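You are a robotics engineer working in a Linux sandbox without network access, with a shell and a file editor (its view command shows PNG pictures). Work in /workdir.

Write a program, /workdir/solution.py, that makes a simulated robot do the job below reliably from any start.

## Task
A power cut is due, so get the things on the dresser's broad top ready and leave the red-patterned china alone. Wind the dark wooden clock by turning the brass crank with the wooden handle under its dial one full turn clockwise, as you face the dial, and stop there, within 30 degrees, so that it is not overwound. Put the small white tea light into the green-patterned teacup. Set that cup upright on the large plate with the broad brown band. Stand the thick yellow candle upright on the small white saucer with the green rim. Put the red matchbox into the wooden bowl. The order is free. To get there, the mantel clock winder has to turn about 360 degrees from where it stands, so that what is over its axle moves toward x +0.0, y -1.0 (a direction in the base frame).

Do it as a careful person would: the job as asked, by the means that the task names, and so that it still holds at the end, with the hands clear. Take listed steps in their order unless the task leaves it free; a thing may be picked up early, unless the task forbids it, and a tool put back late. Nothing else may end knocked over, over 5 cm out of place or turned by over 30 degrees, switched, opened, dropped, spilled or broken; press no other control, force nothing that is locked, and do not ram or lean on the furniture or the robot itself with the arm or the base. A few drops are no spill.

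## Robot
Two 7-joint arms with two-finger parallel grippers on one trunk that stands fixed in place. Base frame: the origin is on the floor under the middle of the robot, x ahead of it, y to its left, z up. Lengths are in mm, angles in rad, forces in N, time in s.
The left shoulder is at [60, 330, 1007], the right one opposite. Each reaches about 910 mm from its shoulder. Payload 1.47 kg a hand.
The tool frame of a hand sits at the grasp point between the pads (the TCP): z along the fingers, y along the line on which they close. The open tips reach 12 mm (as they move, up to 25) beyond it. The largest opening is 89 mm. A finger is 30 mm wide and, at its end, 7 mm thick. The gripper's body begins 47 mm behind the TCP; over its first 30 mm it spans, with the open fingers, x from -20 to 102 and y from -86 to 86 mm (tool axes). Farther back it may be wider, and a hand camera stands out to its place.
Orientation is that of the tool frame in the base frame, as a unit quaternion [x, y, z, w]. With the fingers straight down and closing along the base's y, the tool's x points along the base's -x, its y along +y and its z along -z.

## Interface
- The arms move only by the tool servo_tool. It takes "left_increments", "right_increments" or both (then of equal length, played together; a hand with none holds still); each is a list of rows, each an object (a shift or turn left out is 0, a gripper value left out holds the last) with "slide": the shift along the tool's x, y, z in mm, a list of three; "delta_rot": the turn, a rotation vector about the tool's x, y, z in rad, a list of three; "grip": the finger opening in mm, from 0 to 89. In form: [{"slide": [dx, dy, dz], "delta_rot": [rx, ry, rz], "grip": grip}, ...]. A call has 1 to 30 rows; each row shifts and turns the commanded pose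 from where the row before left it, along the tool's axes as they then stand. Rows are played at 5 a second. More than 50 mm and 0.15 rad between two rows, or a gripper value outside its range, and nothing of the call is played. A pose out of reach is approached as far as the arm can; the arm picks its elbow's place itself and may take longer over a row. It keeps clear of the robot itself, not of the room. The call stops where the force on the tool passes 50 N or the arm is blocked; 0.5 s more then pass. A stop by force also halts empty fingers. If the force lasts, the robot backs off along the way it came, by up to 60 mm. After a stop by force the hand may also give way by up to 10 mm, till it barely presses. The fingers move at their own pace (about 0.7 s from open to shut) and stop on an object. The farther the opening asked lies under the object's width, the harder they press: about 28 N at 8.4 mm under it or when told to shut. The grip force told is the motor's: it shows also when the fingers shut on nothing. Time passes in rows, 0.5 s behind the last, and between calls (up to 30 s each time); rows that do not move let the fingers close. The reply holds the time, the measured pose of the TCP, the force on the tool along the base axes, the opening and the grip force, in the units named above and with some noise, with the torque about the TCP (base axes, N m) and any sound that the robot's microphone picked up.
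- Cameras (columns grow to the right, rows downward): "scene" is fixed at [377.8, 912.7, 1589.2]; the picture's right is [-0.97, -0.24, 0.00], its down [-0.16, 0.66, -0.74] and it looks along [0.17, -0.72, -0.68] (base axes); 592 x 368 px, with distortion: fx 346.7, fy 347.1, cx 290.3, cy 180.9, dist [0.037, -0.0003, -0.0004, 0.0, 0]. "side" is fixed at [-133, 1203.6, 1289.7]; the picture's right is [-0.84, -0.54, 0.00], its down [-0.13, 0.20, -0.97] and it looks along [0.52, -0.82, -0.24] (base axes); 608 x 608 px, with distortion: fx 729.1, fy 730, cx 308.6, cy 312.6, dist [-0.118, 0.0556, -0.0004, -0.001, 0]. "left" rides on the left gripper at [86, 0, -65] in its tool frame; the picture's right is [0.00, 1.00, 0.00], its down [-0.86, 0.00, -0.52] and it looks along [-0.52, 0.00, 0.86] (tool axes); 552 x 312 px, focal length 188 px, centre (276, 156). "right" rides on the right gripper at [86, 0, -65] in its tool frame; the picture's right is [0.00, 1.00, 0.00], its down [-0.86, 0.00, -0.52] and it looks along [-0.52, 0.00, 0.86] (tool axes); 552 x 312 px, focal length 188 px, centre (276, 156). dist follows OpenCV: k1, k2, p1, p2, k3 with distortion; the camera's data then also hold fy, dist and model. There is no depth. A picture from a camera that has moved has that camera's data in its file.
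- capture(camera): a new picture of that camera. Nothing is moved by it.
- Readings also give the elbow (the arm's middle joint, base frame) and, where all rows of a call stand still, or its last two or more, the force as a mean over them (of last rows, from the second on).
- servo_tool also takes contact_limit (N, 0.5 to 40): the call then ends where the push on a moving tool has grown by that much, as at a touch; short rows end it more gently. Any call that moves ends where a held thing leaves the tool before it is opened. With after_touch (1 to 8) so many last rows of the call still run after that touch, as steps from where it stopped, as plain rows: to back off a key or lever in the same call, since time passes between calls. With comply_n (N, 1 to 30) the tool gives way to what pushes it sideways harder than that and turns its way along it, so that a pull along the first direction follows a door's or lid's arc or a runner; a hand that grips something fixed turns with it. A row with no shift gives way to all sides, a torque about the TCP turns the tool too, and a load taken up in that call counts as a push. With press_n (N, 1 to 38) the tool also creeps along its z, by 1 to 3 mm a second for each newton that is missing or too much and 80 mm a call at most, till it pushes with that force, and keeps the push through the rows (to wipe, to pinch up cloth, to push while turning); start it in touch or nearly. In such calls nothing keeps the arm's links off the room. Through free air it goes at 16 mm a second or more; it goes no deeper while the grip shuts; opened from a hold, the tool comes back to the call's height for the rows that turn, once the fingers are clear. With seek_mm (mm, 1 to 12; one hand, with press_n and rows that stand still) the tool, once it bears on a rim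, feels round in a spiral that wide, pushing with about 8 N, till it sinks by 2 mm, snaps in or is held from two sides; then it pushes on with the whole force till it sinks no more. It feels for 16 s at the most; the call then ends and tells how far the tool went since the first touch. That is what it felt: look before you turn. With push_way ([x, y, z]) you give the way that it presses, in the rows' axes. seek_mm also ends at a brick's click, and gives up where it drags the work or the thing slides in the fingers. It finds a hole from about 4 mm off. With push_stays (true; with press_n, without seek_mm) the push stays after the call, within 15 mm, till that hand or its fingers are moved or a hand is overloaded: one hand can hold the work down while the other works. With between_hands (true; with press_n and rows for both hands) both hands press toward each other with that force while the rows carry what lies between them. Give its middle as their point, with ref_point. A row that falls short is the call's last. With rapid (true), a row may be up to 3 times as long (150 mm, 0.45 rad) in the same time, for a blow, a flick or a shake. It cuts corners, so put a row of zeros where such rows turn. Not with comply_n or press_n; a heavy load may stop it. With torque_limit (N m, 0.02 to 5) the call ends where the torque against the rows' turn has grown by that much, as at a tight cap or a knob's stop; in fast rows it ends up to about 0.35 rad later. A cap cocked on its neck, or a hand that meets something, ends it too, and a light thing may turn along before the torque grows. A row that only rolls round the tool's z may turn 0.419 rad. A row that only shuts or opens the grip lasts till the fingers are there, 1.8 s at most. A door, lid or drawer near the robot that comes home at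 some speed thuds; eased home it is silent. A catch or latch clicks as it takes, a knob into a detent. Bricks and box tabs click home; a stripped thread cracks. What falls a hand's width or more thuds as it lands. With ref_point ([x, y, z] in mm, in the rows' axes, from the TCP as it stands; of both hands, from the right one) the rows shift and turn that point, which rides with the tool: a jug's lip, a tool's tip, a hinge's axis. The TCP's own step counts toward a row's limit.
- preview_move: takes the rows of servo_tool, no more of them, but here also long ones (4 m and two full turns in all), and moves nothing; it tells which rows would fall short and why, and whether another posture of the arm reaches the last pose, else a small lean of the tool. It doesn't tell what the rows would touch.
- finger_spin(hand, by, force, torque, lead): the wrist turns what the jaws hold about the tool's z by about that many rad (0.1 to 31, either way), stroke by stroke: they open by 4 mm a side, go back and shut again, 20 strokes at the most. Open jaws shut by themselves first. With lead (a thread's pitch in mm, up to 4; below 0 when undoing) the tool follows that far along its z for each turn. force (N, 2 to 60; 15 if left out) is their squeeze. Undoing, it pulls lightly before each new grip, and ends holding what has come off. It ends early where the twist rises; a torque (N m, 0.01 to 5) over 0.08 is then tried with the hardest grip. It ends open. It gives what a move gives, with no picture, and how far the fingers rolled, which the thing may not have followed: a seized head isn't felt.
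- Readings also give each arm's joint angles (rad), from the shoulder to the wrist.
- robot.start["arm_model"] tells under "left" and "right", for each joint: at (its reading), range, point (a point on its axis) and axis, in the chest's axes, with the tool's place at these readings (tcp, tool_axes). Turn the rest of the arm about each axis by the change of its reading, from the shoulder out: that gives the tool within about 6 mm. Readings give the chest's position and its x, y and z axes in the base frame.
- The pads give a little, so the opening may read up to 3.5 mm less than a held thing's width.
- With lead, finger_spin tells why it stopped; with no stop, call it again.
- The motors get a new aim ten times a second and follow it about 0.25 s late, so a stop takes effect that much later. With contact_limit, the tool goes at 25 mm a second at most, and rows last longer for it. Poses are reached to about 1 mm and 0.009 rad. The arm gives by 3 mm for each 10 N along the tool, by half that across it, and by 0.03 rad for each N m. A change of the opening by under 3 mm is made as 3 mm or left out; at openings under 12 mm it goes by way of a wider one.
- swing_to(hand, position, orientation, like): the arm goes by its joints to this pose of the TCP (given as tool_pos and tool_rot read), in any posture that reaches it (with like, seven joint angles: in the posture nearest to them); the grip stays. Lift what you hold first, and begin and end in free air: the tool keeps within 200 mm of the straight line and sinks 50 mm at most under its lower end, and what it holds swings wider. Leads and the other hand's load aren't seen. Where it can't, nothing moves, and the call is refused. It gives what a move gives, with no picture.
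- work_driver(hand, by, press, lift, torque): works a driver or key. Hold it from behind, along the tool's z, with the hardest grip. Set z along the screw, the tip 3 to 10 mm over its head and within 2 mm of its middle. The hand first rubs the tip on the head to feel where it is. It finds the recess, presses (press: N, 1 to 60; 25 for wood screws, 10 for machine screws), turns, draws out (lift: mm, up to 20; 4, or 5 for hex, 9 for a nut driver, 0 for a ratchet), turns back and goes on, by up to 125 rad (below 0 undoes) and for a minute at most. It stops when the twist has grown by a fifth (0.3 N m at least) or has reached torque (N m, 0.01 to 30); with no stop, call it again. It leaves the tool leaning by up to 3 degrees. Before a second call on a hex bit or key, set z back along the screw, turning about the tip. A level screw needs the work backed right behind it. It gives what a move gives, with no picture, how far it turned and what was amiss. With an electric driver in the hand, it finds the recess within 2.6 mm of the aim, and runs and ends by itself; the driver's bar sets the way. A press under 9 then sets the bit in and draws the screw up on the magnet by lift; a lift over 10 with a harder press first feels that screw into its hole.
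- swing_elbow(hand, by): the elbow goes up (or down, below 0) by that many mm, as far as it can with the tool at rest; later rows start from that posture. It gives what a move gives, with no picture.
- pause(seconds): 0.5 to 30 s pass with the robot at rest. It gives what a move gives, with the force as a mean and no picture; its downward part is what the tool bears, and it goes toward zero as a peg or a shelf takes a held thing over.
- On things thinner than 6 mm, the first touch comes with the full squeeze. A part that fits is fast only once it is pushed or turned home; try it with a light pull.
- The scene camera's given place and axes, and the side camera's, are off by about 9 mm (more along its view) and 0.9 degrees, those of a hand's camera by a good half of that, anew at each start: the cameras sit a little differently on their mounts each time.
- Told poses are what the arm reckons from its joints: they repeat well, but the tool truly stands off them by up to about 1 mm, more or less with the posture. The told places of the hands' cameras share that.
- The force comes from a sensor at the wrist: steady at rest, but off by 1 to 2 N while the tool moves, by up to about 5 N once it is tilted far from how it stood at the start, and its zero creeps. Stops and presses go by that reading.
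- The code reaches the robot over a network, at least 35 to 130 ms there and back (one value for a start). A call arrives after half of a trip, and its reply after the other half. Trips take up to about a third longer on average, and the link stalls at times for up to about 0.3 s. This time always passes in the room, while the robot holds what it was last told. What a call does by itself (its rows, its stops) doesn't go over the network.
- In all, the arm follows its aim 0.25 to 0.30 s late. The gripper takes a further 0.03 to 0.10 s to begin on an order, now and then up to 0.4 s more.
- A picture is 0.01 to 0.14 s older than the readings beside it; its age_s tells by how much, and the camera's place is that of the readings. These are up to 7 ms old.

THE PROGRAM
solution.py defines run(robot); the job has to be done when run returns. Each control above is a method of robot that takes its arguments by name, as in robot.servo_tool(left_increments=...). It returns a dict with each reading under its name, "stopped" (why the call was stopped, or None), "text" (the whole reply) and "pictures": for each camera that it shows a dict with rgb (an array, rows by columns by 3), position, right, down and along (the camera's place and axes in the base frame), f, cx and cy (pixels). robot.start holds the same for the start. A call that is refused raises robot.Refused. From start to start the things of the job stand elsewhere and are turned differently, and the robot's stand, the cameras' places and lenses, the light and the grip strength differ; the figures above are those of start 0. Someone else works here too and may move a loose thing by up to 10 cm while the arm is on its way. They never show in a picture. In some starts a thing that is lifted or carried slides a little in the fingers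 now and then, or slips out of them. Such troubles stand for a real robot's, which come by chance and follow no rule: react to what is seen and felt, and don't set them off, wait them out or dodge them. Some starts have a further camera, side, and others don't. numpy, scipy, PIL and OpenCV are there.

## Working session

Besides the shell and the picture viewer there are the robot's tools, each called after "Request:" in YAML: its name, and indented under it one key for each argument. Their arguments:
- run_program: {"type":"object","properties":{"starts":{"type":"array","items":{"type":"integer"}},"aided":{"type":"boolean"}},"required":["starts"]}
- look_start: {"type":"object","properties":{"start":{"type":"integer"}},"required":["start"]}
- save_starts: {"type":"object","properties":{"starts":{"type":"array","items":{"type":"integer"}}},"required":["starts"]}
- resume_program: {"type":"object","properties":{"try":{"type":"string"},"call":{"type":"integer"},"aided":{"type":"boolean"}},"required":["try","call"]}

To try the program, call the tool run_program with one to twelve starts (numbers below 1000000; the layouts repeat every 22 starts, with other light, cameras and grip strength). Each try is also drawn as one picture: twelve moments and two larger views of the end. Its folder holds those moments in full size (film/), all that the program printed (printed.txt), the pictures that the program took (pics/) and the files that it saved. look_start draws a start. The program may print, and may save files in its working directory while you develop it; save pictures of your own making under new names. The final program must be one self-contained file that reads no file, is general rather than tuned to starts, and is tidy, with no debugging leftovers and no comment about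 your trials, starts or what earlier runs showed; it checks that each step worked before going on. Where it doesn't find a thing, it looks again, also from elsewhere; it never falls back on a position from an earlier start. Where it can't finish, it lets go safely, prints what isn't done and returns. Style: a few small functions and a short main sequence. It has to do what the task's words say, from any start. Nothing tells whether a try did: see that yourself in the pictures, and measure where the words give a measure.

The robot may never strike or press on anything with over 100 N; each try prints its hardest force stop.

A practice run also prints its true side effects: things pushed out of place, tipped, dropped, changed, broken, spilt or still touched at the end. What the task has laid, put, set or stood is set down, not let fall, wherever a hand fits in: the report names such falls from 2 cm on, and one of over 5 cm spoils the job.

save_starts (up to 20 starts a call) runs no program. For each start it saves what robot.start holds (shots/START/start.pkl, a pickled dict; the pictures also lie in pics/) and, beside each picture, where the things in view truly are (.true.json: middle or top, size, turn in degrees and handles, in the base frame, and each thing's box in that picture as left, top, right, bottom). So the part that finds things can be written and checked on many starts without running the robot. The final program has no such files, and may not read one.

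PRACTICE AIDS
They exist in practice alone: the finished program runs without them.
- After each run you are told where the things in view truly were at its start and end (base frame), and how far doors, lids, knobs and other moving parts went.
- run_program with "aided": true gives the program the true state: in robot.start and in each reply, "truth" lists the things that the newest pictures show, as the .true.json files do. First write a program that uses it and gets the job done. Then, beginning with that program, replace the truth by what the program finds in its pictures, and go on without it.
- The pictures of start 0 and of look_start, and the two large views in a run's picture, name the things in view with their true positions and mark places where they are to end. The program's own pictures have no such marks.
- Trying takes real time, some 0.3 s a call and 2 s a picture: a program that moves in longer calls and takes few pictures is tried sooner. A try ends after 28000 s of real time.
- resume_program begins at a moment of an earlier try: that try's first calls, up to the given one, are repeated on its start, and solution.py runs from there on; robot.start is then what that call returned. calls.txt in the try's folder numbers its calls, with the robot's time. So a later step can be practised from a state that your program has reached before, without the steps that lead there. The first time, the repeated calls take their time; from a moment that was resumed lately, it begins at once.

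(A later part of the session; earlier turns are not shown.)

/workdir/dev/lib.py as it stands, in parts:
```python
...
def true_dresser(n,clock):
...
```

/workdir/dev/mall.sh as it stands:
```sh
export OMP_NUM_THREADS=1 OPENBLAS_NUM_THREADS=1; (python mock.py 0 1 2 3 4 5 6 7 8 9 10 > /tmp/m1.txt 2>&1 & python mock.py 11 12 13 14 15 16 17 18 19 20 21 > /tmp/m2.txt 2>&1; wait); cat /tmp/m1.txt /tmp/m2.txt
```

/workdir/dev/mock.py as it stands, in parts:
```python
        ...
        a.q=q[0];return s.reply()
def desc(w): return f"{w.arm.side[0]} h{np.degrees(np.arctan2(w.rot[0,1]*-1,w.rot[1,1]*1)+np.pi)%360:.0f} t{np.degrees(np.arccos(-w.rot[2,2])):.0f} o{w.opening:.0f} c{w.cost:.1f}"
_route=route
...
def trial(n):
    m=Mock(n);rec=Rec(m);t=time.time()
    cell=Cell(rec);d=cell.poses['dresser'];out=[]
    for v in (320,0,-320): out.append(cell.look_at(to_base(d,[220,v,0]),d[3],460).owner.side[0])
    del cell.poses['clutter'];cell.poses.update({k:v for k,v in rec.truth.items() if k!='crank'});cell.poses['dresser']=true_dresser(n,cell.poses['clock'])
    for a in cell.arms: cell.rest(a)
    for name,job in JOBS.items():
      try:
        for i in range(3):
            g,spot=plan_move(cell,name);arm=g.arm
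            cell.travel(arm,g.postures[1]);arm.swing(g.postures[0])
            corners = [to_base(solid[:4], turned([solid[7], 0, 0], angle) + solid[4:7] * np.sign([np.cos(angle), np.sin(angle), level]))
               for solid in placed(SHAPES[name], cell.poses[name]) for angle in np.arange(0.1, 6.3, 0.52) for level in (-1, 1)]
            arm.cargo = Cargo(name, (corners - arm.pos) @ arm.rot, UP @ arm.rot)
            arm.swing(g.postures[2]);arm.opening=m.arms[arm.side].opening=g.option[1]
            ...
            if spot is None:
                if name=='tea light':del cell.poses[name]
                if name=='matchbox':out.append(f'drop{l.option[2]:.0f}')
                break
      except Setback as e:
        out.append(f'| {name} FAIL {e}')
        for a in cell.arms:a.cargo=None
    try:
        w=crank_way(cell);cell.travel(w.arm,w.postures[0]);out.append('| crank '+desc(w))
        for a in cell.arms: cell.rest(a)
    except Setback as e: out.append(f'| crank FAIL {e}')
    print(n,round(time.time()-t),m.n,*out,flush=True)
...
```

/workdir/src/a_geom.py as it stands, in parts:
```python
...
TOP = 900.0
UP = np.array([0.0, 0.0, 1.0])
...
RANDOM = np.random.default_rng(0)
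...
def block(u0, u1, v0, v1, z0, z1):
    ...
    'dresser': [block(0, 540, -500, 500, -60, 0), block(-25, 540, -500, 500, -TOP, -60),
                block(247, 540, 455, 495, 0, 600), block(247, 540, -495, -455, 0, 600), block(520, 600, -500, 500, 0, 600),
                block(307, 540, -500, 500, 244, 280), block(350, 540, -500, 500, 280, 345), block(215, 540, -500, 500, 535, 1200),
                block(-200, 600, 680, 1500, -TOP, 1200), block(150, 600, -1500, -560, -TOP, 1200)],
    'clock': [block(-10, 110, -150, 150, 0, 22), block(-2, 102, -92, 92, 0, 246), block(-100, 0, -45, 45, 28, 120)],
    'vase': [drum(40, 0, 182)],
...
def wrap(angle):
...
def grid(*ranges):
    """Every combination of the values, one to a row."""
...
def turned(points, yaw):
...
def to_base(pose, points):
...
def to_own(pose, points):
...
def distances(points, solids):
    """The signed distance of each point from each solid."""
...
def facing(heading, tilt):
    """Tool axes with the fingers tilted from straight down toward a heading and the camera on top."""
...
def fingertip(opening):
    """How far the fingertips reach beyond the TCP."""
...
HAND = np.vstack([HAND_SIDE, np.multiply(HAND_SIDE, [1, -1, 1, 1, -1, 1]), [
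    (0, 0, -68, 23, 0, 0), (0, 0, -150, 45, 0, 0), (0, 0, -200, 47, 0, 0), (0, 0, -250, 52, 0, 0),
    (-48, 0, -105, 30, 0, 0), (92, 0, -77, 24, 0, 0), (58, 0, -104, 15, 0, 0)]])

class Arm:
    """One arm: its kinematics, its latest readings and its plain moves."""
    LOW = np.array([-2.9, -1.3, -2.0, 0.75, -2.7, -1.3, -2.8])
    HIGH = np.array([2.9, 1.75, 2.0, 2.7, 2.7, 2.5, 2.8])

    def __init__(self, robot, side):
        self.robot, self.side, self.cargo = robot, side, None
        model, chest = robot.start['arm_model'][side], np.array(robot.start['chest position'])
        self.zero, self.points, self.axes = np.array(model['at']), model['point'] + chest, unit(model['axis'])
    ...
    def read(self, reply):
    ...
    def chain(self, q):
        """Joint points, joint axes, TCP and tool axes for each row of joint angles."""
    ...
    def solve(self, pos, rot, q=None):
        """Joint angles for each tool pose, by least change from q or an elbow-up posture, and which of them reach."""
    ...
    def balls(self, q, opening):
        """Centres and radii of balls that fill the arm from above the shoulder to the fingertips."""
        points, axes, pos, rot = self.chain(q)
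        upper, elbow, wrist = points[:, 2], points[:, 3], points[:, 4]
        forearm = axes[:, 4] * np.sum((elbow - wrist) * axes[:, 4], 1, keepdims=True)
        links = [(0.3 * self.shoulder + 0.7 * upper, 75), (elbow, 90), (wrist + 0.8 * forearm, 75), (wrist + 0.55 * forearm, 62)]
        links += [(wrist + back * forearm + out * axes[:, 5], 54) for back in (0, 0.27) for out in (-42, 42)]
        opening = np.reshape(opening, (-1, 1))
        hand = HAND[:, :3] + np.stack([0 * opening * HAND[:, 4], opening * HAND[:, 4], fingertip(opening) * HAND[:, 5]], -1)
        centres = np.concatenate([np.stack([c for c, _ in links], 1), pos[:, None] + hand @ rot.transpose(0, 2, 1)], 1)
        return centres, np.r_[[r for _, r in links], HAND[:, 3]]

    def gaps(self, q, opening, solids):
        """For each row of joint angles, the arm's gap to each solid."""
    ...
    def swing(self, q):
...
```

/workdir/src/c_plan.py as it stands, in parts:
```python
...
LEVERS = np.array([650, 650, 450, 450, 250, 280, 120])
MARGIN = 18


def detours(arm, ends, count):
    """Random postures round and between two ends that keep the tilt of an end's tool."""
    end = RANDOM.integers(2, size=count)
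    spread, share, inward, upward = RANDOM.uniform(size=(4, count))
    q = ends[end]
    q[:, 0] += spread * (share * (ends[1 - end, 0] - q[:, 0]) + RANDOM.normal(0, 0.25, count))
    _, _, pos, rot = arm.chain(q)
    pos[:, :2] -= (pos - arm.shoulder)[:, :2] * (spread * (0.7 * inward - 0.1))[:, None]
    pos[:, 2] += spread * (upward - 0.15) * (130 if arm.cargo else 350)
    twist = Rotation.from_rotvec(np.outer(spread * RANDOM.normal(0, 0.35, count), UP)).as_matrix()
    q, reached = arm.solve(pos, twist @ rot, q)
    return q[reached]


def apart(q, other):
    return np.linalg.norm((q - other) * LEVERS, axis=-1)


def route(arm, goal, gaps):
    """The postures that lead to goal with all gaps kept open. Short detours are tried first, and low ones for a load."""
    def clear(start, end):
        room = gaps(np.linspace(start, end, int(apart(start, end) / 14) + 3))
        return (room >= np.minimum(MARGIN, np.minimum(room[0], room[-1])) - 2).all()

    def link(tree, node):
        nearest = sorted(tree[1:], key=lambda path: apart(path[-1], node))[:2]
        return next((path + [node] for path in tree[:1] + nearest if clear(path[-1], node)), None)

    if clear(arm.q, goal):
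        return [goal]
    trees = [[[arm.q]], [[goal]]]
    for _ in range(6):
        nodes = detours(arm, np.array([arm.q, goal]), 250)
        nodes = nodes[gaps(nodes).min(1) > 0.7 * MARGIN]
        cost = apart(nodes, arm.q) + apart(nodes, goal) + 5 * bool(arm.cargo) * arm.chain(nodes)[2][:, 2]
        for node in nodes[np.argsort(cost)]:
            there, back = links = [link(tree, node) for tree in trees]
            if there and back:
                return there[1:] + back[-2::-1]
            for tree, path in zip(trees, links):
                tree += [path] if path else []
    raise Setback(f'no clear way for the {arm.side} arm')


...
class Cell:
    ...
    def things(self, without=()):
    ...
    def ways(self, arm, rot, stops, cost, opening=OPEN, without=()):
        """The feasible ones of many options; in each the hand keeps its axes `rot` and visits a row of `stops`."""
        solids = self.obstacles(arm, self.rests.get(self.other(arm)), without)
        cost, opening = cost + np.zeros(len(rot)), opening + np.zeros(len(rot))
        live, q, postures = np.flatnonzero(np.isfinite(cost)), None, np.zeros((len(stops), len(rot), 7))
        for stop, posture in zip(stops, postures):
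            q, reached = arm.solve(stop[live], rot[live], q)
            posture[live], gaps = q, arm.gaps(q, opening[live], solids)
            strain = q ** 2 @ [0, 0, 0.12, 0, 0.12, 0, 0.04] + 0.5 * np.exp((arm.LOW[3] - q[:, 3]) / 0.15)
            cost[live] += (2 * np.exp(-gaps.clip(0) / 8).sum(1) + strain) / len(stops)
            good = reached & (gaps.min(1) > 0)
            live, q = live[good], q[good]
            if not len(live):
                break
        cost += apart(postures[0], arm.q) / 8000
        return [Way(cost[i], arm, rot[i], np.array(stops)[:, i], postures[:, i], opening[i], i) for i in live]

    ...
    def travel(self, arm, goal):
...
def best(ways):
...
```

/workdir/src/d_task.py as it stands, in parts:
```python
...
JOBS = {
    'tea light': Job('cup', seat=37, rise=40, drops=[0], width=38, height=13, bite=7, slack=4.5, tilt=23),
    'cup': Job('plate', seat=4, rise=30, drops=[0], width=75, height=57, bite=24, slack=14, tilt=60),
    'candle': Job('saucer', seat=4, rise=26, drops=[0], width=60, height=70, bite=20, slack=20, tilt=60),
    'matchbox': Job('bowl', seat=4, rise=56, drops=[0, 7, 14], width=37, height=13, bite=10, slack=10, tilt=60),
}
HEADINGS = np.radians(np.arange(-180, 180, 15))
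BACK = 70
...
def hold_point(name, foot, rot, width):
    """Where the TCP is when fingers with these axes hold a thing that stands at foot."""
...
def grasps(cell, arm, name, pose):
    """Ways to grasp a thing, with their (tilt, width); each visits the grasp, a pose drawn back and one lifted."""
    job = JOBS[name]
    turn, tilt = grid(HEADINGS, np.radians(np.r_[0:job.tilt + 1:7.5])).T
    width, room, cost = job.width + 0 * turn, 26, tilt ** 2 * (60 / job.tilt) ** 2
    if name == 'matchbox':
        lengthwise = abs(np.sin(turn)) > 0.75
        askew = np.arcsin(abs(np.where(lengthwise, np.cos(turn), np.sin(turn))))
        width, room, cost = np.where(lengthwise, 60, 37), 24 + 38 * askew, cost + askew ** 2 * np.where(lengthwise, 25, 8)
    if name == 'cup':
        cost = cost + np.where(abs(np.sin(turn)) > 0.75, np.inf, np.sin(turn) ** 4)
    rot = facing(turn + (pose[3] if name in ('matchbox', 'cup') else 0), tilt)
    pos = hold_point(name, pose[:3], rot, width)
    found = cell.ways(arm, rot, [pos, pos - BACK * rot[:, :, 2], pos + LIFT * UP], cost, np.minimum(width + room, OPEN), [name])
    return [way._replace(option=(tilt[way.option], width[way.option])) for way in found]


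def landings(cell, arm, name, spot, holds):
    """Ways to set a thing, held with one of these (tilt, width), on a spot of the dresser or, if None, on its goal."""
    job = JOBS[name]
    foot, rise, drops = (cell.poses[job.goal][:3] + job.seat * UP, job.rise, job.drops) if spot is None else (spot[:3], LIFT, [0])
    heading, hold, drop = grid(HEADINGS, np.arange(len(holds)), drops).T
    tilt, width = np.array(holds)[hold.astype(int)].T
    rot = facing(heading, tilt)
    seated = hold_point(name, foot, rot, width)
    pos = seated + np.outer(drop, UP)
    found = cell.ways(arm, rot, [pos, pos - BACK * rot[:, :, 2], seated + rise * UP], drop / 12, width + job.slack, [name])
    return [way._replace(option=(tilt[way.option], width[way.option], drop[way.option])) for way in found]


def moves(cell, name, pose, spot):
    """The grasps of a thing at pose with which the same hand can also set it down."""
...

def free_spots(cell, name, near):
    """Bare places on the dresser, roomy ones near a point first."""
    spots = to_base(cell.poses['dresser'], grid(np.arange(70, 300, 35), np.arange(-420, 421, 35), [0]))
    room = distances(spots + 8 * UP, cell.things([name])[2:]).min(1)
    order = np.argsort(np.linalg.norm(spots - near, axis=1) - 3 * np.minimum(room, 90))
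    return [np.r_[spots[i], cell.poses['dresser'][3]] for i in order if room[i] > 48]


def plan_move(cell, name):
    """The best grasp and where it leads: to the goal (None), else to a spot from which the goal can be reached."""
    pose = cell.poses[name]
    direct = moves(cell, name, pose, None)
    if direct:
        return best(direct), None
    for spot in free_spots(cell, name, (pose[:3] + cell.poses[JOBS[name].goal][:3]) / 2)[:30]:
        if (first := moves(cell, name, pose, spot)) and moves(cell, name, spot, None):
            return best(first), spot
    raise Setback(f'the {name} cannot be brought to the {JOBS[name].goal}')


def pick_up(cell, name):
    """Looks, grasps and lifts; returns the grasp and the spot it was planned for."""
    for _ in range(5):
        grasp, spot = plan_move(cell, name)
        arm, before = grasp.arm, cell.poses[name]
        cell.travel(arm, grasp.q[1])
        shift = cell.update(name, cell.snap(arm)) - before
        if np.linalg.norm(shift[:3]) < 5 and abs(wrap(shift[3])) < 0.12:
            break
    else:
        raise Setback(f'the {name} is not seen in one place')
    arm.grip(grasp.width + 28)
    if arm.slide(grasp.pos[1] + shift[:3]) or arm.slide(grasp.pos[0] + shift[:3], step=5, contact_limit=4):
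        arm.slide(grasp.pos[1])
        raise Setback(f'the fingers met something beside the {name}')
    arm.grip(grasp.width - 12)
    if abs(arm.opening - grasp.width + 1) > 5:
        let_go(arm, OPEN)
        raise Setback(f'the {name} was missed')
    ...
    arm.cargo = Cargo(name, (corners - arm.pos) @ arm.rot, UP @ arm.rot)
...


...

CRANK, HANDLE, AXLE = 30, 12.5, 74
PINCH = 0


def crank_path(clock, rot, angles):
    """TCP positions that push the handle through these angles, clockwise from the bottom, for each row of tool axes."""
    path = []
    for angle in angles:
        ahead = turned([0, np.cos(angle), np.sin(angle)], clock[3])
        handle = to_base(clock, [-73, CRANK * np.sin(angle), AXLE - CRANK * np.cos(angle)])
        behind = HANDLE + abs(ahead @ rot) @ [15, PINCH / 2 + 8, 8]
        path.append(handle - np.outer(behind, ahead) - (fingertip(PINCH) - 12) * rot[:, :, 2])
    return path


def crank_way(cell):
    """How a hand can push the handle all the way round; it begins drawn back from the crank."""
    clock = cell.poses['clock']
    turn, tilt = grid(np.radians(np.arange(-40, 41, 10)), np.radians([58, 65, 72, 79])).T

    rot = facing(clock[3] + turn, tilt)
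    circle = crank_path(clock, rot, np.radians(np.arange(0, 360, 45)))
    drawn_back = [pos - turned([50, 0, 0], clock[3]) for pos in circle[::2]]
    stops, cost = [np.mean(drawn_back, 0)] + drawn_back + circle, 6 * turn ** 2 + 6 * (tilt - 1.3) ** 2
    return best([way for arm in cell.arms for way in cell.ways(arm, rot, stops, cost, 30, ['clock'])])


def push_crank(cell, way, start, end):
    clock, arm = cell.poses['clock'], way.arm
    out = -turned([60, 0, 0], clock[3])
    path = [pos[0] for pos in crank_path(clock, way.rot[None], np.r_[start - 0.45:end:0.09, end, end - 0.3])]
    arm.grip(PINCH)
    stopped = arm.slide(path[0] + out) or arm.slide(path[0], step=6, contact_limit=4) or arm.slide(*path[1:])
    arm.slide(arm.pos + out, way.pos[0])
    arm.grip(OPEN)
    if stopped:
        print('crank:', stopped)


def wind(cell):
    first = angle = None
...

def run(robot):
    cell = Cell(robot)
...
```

```bash
cd /workdir/src; python - <<'E'
s=open('a_geom.py').read()
s=s.replace("""[block(-10, 110, -150, 150, 0, 22), block(-2, 102, -92, 92, 0, 246), block(-100, 0, -45, 45, 28, 120)],""","""[block(-10, 110, -150, 150, 0, 22), block(-2, 102, -92, 92, 0, 246)],
    'crank': [block(-100, 0, -44, 44, 30, 118)],""")
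s=s.replace("block(247, 540, 455, 495, 0, 600), block(247, 540, -495, -455, 0, 600)","block(250, 540, 459, 495, 0, 600), block(250, 540, -495, -459, 0, 600)").replace("block(307, 540, -500, 500, 244, 280)","block(309, 540, -500, 500, 247, 280)")
s=s.replace("block(150, 600, -1500, -560, -TOP, 1200)","block(240, 600, -1500, -560, -TOP, 1200)")
open('a_geom.py','w').write(s)

s=open('c_plan.py').read()
s=s.replace("""        live, q, postures = np.flatnonzero(np.isfinite(cost)), None,""","""        near = np.linalg.norm(stops - 247 * rot[:, :, 2] - 76 * rot[:, :, 0] - arm.shoulder, axis=-1).max(0) < 700
        live, q, postures = np.flatnonzero(np.isfinite(cost) & near), None,""")
s=s.replace("""            q, reached = arm.solve(stop[live], rot[live], q)
""","""            if not len(live):
                return []
            q, reached = arm.solve(stop[live], rot[live], q)
""").replace("""            if not len(live):
                break
""","")
s=s.replace("MARGIN = 18\n","")
s=s.replace("np.minimum(MARGIN, np.minimum(room[0], room[-1])) - 2","np.minimum(margin, np.minimum(room[0], room[-1])) - 2")
s=s.replace("""    if clear(arm.q, goal):
        return [goal]
    trees = [[[arm.q]], [[goal]]]
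    for _ in range(6):
""","""    trees = [[[arm.q]], [[goal]]]
    for margin in (18, 14, 10, 8, 6, 6):
        if clear(arm.q, goal):
            return [goal]
""").replace("nodes[gaps(nodes).min(1) > 0.7 * MARGIN]","nodes[gaps(nodes).min(1) > 0.7 * margin]")
a=s.index("def detours");b=s.index("def apart")
s=s[:a]+'''def detours(arm, ends, count):
    """Random postures round and between two ends that keep the tilt of an end's tool; most are drawn back a little."""
    end = RANDOM.integers(2, size=count)
    spread, share, back, upward = RANDOM.uniform(size=(4, count))
    q = ends[end]
    q[:, 0] += spread ** 2 * (share * (ends[1 - end, 0] - q[:, 0]) + RANDOM.normal(0, 0.25, count))
    _, _, pos, rot = arm.chain(q)
    pos[:, :2] -= (pos - arm.shoulder)[:, :2] * (np.sqrt(spread) * (0.65 * back - 0.08))[:, None]
    pos[:, 2] += spread ** 2 * (upward - 0.15) * (150 if arm.cargo else 400)
    twist = Rotation.from_rotvec(np.outer(spread * RANDOM.normal(0, 0.3, count), UP)).as_matrix()
    q, reached = arm.solve(pos, twist @ rot, q)
    return q[reached]


'''+s[b:]
open('c_plan.py','w').write(s)

s=open('d_task.py').read()
s=s.replace("drops=[0, 7, 14]","drops=[0, 8, 16, 26]").replace("drop / 12,","(drop / 13) ** 2,")
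s=s.replace("HEADINGS = np.radians(np.arange(-180, 180, 15))","HEADINGS = np.radians(np.arange(-180, 180, 10))")
s=s.replace("""    turn, tilt = grid(HEADINGS, np.radians(np.r_[0:job.tilt + 1:7.5])).T
    width, room, cost = job.width + 0 * turn, 26, tilt ** 2 * (60 / job.tilt) ** 2
""","""    turn, tilt, short = grid(HEADINGS, np.radians(np.r_[0:job.tilt + 1:5]), [0, 12] if name == 'matchbox' else [0]).T
    width, room, cost = job.width + 0 * turn, 26, (tilt * 60 / job.tilt) ** 2 + short / 12
""").replace("np.where(lengthwise, 25, 8)","np.where(lengthwise, 25, 8) + short * lengthwise")
s=s.replace("""    rot = facing(turn + (pose[3] if name in ('matchbox', 'cup') else 0), tilt)
    pos = hold_point(name, pose[:3], rot, width)
""","""    heading = turn + (pose[3] if name in ('matchbox', 'cup') else 0)
    rot = facing(heading, tilt)
    pos = hold_point(name, pose[:3] - short[:, None] * turned([1, 0, 0], heading), rot, width)
""").replace("tilt=23","tilt=20")
a=s.index("def free_spots");b=s.index("def pick_up")
s=s[:a]+'''def free_spots(cell, name, near):
    """Bare places on the dresser, roomy ones near a point first."""
    spots = to_base(cell.poses['dresser'], grid(np.arange(70, 300, 50), np.arange(-400, 401, 50), [0]))
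    room = distances(spots + 8 * UP, cell.things([name])[2:]).min(1)
    order = np.argsort(np.linalg.norm(spots - near, axis=1) - 3 * np.minimum(room, 90))
    return [np.r_[spots[i], cell.poses['dresser'][3]] for i in order if room[i] > 48]


def plan_move(cell, name):
    """The best grasp and where it leads: to the goal (None), or to a spot from which the goal is reached more easily."""
    def cost(ways):
        return min([way.cost for way in ways], default=np.inf)
    pose, goal = cell.poses[name], cell.poses[JOBS[name].goal]
    first, via = moves(cell, name, pose, None), None
    total = cost(first)
    least = cost([way for arm in cell.arms for way in landings(cell, arm, name, None, [
        (tilt, JOBS[name].width) for tilt in np.radians(np.r_[0:JOBS[name].tilt + 1:5])])])
    for count, spot in enumerate(free_spots(cell, name, (pose[:3] + goal[:3]) / 2)[:20]):
        if total < least + 4 + count / 2 or np.isinf(least):
            break
        there = moves(cell, name, pose, spot)
        if there and (both := cost(there) + cost(moves(cell, name, spot, None)) + 1) < total:
            first, via, total = there, spot, both
    return best(first), via


'''+s[b:]
a=s.index("CRANK, HANDLE");b=s.index("def run(")
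s=s[:a]+'''CRANK, HANDLE, AXLE = 30, 12.5, 74
PADDLE = 14


def handle_at(angle, u):
    """A point on the crank handle's axis, in the clock's frame; the angle runs clockwise from the bottom."""
    return np.stack(np.broadcast_arrays(u, CRANK * np.sin(angle), AXLE - CRANK * np.cos(angle)), -1)


def pusher(clock, rot, angle):
    """Where the TCP is when the fingertips, with each of these tool axes, lie just behind the handle."""
    ahead = turned([0, np.cos(angle), np.sin(angle)], clock[3])
    behind = HANDLE + abs(ahead @ rot) @ [15, PADDLE / 2 + 7, 11]
    return to_base(clock, handle_at(angle, -73)) - np.outer(behind, ahead) - (fingertip(PADDLE) - 12) * rot[:, :, 2]


def handle_gap(clock, pos, rot, angle):
    balls = to_own(clock, hand_balls(pos, rot, PADDLE))
    return (np.linalg.norm(balls - handle_at(angle, balls[..., 0].clip(-86, 0)), axis=2) - HAND[:, 3]).min(1) - HANDLE


def strokes(cell, start, end):
    """Ways to push the handle from one angle to another; each begins drawn back and ends backed off."""
    clock = cell.poses['clock']
    turn, tilt = grid(np.radians(np.arange(-100, 101, 10)), np.radians(np.arange(16, 81, 8))).T
    rot, angles = facing(clock[3] + turn, tilt), np.linspace(start, end, int((end - start) / 0.5) + 2)
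    pushing = [pusher(clock, rot, angle) for angle in angles]
    enter, leave = pusher(clock, rot, start - 0.4), pusher(clock, rot, end - 0.25)
    overlap = -np.min([handle_gap(clock, pos, rot, angle) for pos, angle in zip(pushing, angles)], 0)
    passing = np.min([handle_gap(clock, pos - back * rot[:, :, 2], rot, angle) for back in range(0, 61, 20)
                      for pos, angle in ((enter, start), (leave, end))], 0)
    cost = np.where((overlap < 5) & (passing > 1), (overlap.clip(0) / 4) ** 2 + 3 / passing.clip(1), np.inf)
    stops = [enter - 75 * rot[:, :, 2], enter, *pushing, leave, leave - 75 * rot[:, :, 2]]
    return [way for arm in cell.arms for way in cell.ways(arm, rot, stops, cost, PADDLE, ['crank'])]


def plan_stroke(cell, start, goal):
    """The longest easy stroke toward the goal angle, at most half a turn, and where it ends."""
    options = []
    for arc in (3.3, 2.4, 1.6, 0.9):
        end = goal if goal - start < arc + 0.1 else min(start + arc, goal - 0.6)
        options += [way._replace(cost=way.cost + 2 * (min(goal, start + 3.3) - end), option=end) for way in strokes(cell, start, end)]
    return best(options)


'''+s[b:]
open('d_task.py','w').write(s)

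s=open('a_geom.py').read()
a=s.index("        opening = np.reshape(opening");b=s.index("        return centres, np.r_[[r for")
s=s[:a]+"        centres = np.concatenate([np.stack([centre for centre, _ in links], 1), hand_balls(pos, rot, opening)], 1)\n"+s[b:]
s=s.replace("class Arm:",'''def hand_balls(pos, rot, opening):
    """The centres of the hand's balls for each row of tool poses."""
    opening = np.reshape(opening, (-1, 1, 1))
    centres = HAND[:, :3] + opening * HAND[:, 4:5] * [0, 1, 0] + fingertip(opening) * HAND[:, 5:] * UP
    return pos[:, None] + centres @ rot.transpose(0, 2, 1)


class Arm:''')
open('a_geom.py','w').write(s)

s=open('../dev/mock.py').read()
a=s.index("    for name,job in JOBS.items():")
s=s.replace("    for name,job in JOBS.items():","    for name in ('tea light','matchbox','cup','candle'):\n      job=JOBS[name]")
s=s.replace("        w=crank_way(cell);cell.travel(w.arm,w.postures[0]);out.append('| crank '+desc(w))","""        ang=0;out.append('\\n      crank')
        while ang<6.1:
            w=plan_stroke(cell,ang,6.2);w.arm.opening=m.arms[w.arm.side].opening=14;cell.travel(w.arm,w.postures[0]);w.arm.swing(w.postures[-1]);ang=w.option;out.append(desc(w)+f' >{np.degrees(ang):.0f};')""")
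s=s.replace("cell.poses['dresser']=true_dresser(n,cell.poses['clock'])","cell.poses['dresser']=true_dresser(n,cell.poses['clock']);cell.poses['crank']=cell.poses['clock'];global YAW;YAW=cell.poses['clock'][3]")
s=s.replace("h{np.degrees(np.arctan2(w.rot[0,1]*-1,w.rot[1,1]*1)+np.pi)%360:.0f}","h{np.degrees(wrap(np.arctan2(w.rot[0,1],-w.rot[1,1])-YAW)):.0f}")
open('../dev/mock.py','w').write(s)
E
cd ../dev; bash mall.sh
```

```text
0 14 95 l l l | tea l h-20 t0 o64 c1.1 (2) | mat r h-15 t50 o88 c7.5 (3) RELAY | mat l h-20 t45 o84 c3.0 (5) drop8 | cup l h0 t5 o89 c0.2 (1) | can r h20 t20 o86 c0.5 (3) 
      crank l h80 t72 o14 c4.7 >92; l h-50 t80 o14 c1.0 >281; l h50 t32 o14 c0.6 >355;
1 8 57 l l l | tea r h65 t15 o64 c2.4 (2) | mat r h-44 t40 o61 c2.7 (8) drop8 | cup r h40 t40 o89 c1.0 (1) | can r h15 t0 o86 c0.1 (1) 
      crank l h0 t80 o14 c2.8 >189; l h0 t40 o14 c0.9 >355;
2 8 52 l l l | tea r h45 t5 o64 c1.5 (2) | mat r h-105 t15 o61 c1.3 (3) drop0 | cup r h20 t0 o89 c0.2 (1) | can r h65 t0 o86 c0.3 (3) 
      crank l h0 t80 o14 c2.6 >189; l h0 t40 o14 c0.8 >355;
3 11 77 l l r | tea r h40 t0 o64 c1.1 (3) | mat r h-50 t45 o74 c5.8 (7) drop8 | cup r h20 t0 o89 c0.2 (2) | can r h-60 t15 o86 c0.3 (3) 
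      crank r h60 t80 o14 c4.1 >92; l h-80 t80 o14 c1.1 >281; r h60 t40 o14 c0.5 >355;
4 9 64 l l r | tea r h30 t0 o64 c1.2 (2) | mat r h-52 t50 o61 c3.7 (4) drop8 | cup r h20 t45 o89 c1.3 (2) | can r h-60 t10 o86 c0.2 (2) 
      crank r h0 t80 o14 c2.6 >189; l h-60 t24 o14 c0.7 >355;
5 9 56 l l r | tea r h35 t0 o64 c1.2 (2) | mat r h-6 t25 o84 c1.4 (3) drop0 | cup r h20 t0 o89 c0.2 (1) | can r h5 t0 o86 c0.1 (4) 
      crank l h0 t80 o14 c2.8 >189; l h0 t40 o14 c0.8 >355;
6 6 56 l l l | tea l h40 t5 o64 c2.0 (3) | mat l h-13 t45 o84 c3.0 (4) drop8 | cup l h0 t15 o89 c0.3 (2) | can l h-30 t40 o86 c0.8 (3) 
      crank l h0 t80 o14 c2.4 >189; l h70 t16 o14 c0.8 >355;
7 8 54 l l l | tea r h75 t0 o64 c1.1 (3) | mat r h-69 t25 o61 c1.6 (2) drop0 | cup r h-10 t55 o89 c2.1 (2) | can r h15 t0 o86 c0.1 (1) 
      crank l h0 t80 o14 c2.7 >189; l h0 t40 o14 c0.8 >355;
8 10 72 l l r | tea r h60 t0 o64 c1.2 (2) | mat r h-60 t50 o81 c7.6 (10) drop8 | cup r h20 t10 o89 c0.3 (3) | can r h10 t5 o86 c0.1 (1) 
      crank r h50 t80 o14 c4.6 >92; l h-50 t80 o14 c1.1 >281; r h60 t48 o14 c0.6 >355;
9 8 74 l l r | tea r h40 t0 o64 c1.2 (2) | mat r h-72 t45 o74 c3.8 (6) drop8 | cup r h20 t40 o89 c0.9 (1) | can r h-30 t0 o86 c0.1 (1) 
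      crank r h60 t80 o14 c4.3 >92; l h-60 t64 o14 c2.3 >281; r h60 t40 o14 c0.5 >355;
10 10 75 l l l | tea r h65 t0 o64 c1.1 (2) | mat r h-56 t55 o68 c4.6 (22) drop16 | cup r h20 t0 o89 c0.3 (1) | can r h-55 t0 o86 c0.1 (3) 
      crank l h0 t80 o14 c2.8 >189; l h0 t40 o14 c0.8 >355;
11 9 82 l l r | tea l h-30 t0 o64 c1.1 (3) | mat l h-4 t45 o61 c3.2 (8) drop8 | cup r h40 t60 o89 c2.0 (2) | can r h0 t50 o86 c1.0 (2) 
      crank l h80 t72 o14 c4.7 >92; l h-30 t80 o14 c1.1 >281; l h50 t32 o14 c0.6 >355;
12 14 93 l l r | tea r h120 t0 o64 c1.5 (2) | mat r h-32 t35 o84 c2.0 (1) RELAY | mat r h10 t25 o84 c1.0 (1) RELAY | mat l h30 t55 o84 c5.4 (5) drop16 | cup r h20 t5 o89 c0.4 (2) | can r h-20 t0 o86 c0.1 (5) 
      crank r h60 t80 o14 c4.3 >92; l h-70 t80 o14 c0.9 >281; r h60 t40 o14 c0.6 >355;
13 7 51 l l l | tea r h115 t5 o64 c1.7 (2) | mat r h14 t25 o84 c1.8 (3) drop0 | cup r h20 t0 o89 c0.2 (2) | can r h-5 t0 o86 c0.3 (3) 
      crank l h0 t80 o14 c2.7 >189; l h0 t40 o14 c0.8 >355;
14 11 104 l l r | tea l h-100 t0 o64 c3.0 (2) | mat l h-7 t55 o84 c5.8 (22) drop16 | cup r h30 t55 o89 c1.9 (1) | can r h0 t10 o86 c0.2 (1) 
      crank r h50 t80 o14 c4.6 >92; l h-60 t80 o14 c0.9 >281; l h50 t32 o14 c0.7 >355;
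15 11 74 l l r | tea l h-60 t0 o64 c1.2 (3) | mat r h-31 t45 o84 c3.4 (3) drop8 | cup r h20 t0 o89 c0.2 (2) | can r h0 t0 o86 c0.1 (3) 
      crank r h70 t80 o14 c4.4 >92; l h-70 t80 o14 c0.9 >281; r h60 t48 o14 c0.6 >355;
16 7 61 l l l | tea l h0 t0 o64 c1.1 (2) | mat l h-53 t55 o74 c6.5 (4) drop16 | cup l h0 t20 o89 c0.4 (1) | can l h-50 t10 o86 c0.2 (2) 
      crank l h70 t72 o14 c5.0 >92; l h-60 t80 o14 c1.0 >281; l h50 t32 o14 c0.6 >355;
17 7 53 l l l | tea r h-75 t0 o64 c1.4 (2) | mat r h19 t35 o61 c2.2 (4) drop0 | cup r h20 t0 o89 c0.2 (2) | can r h-15 t0 o86 c0.4 (1) 
      crank l h0 t80 o14 c2.1 >189; l h-40 t32 o14 c0.8 >355;
18 8 59 l l l | tea r h75 t0 o64 c1.1 (2) | mat r h-24 t50 o68 c5.1 (5) drop8 | cup r h10 t40 o89 c1.3 (3) | can r h-45 t0 o86 c0.1 (2) 
      crank l h0 t72 o14 c3.4 >189; l h0 t40 o14 c0.8 >355;
19 11 82 r r r | tea r h50 t0 o64 c1.0 (2) | mat r h117 t15 o84 c1.1 (3) RELAY | mat r h-50 t45 o68 c3.8 (2) drop8 | cup r h20 t0 o89 c0.3 (1) RELAY | cup r h70 t45 o89 c1.9 (3) | can r h0 t50 o86 c1.6 (4) 
      crank r h0 t80 o14 c2.3 >189; r h70 t16 o14 c0.7 >355;
20 8 58 l l l | tea r h125 t0 o64 c1.4 (2) | mat r h-33 t40 o61 c2.4 (3) drop8 | cup r h20 t0 o89 c0.2 (2) | can r h-45 t0 o86 c0.1 (5) 
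      crank l h0 t80 o14 c2.0 >189; l h-50 t32 o14 c0.7 >355;
21 8 56 l l l | tea r h35 t0 o64 c1.1 (2) | mat r h-27 t45 o74 c3.9 (3) drop8 | cup r h20 t0 o89 c0.2 (3) | can r h-35 t0 o86 c0.2 (3) 
      crank l h0 t80 o14 c2.1 >189; l h-40 t32 o14 c0.8 >355;
```

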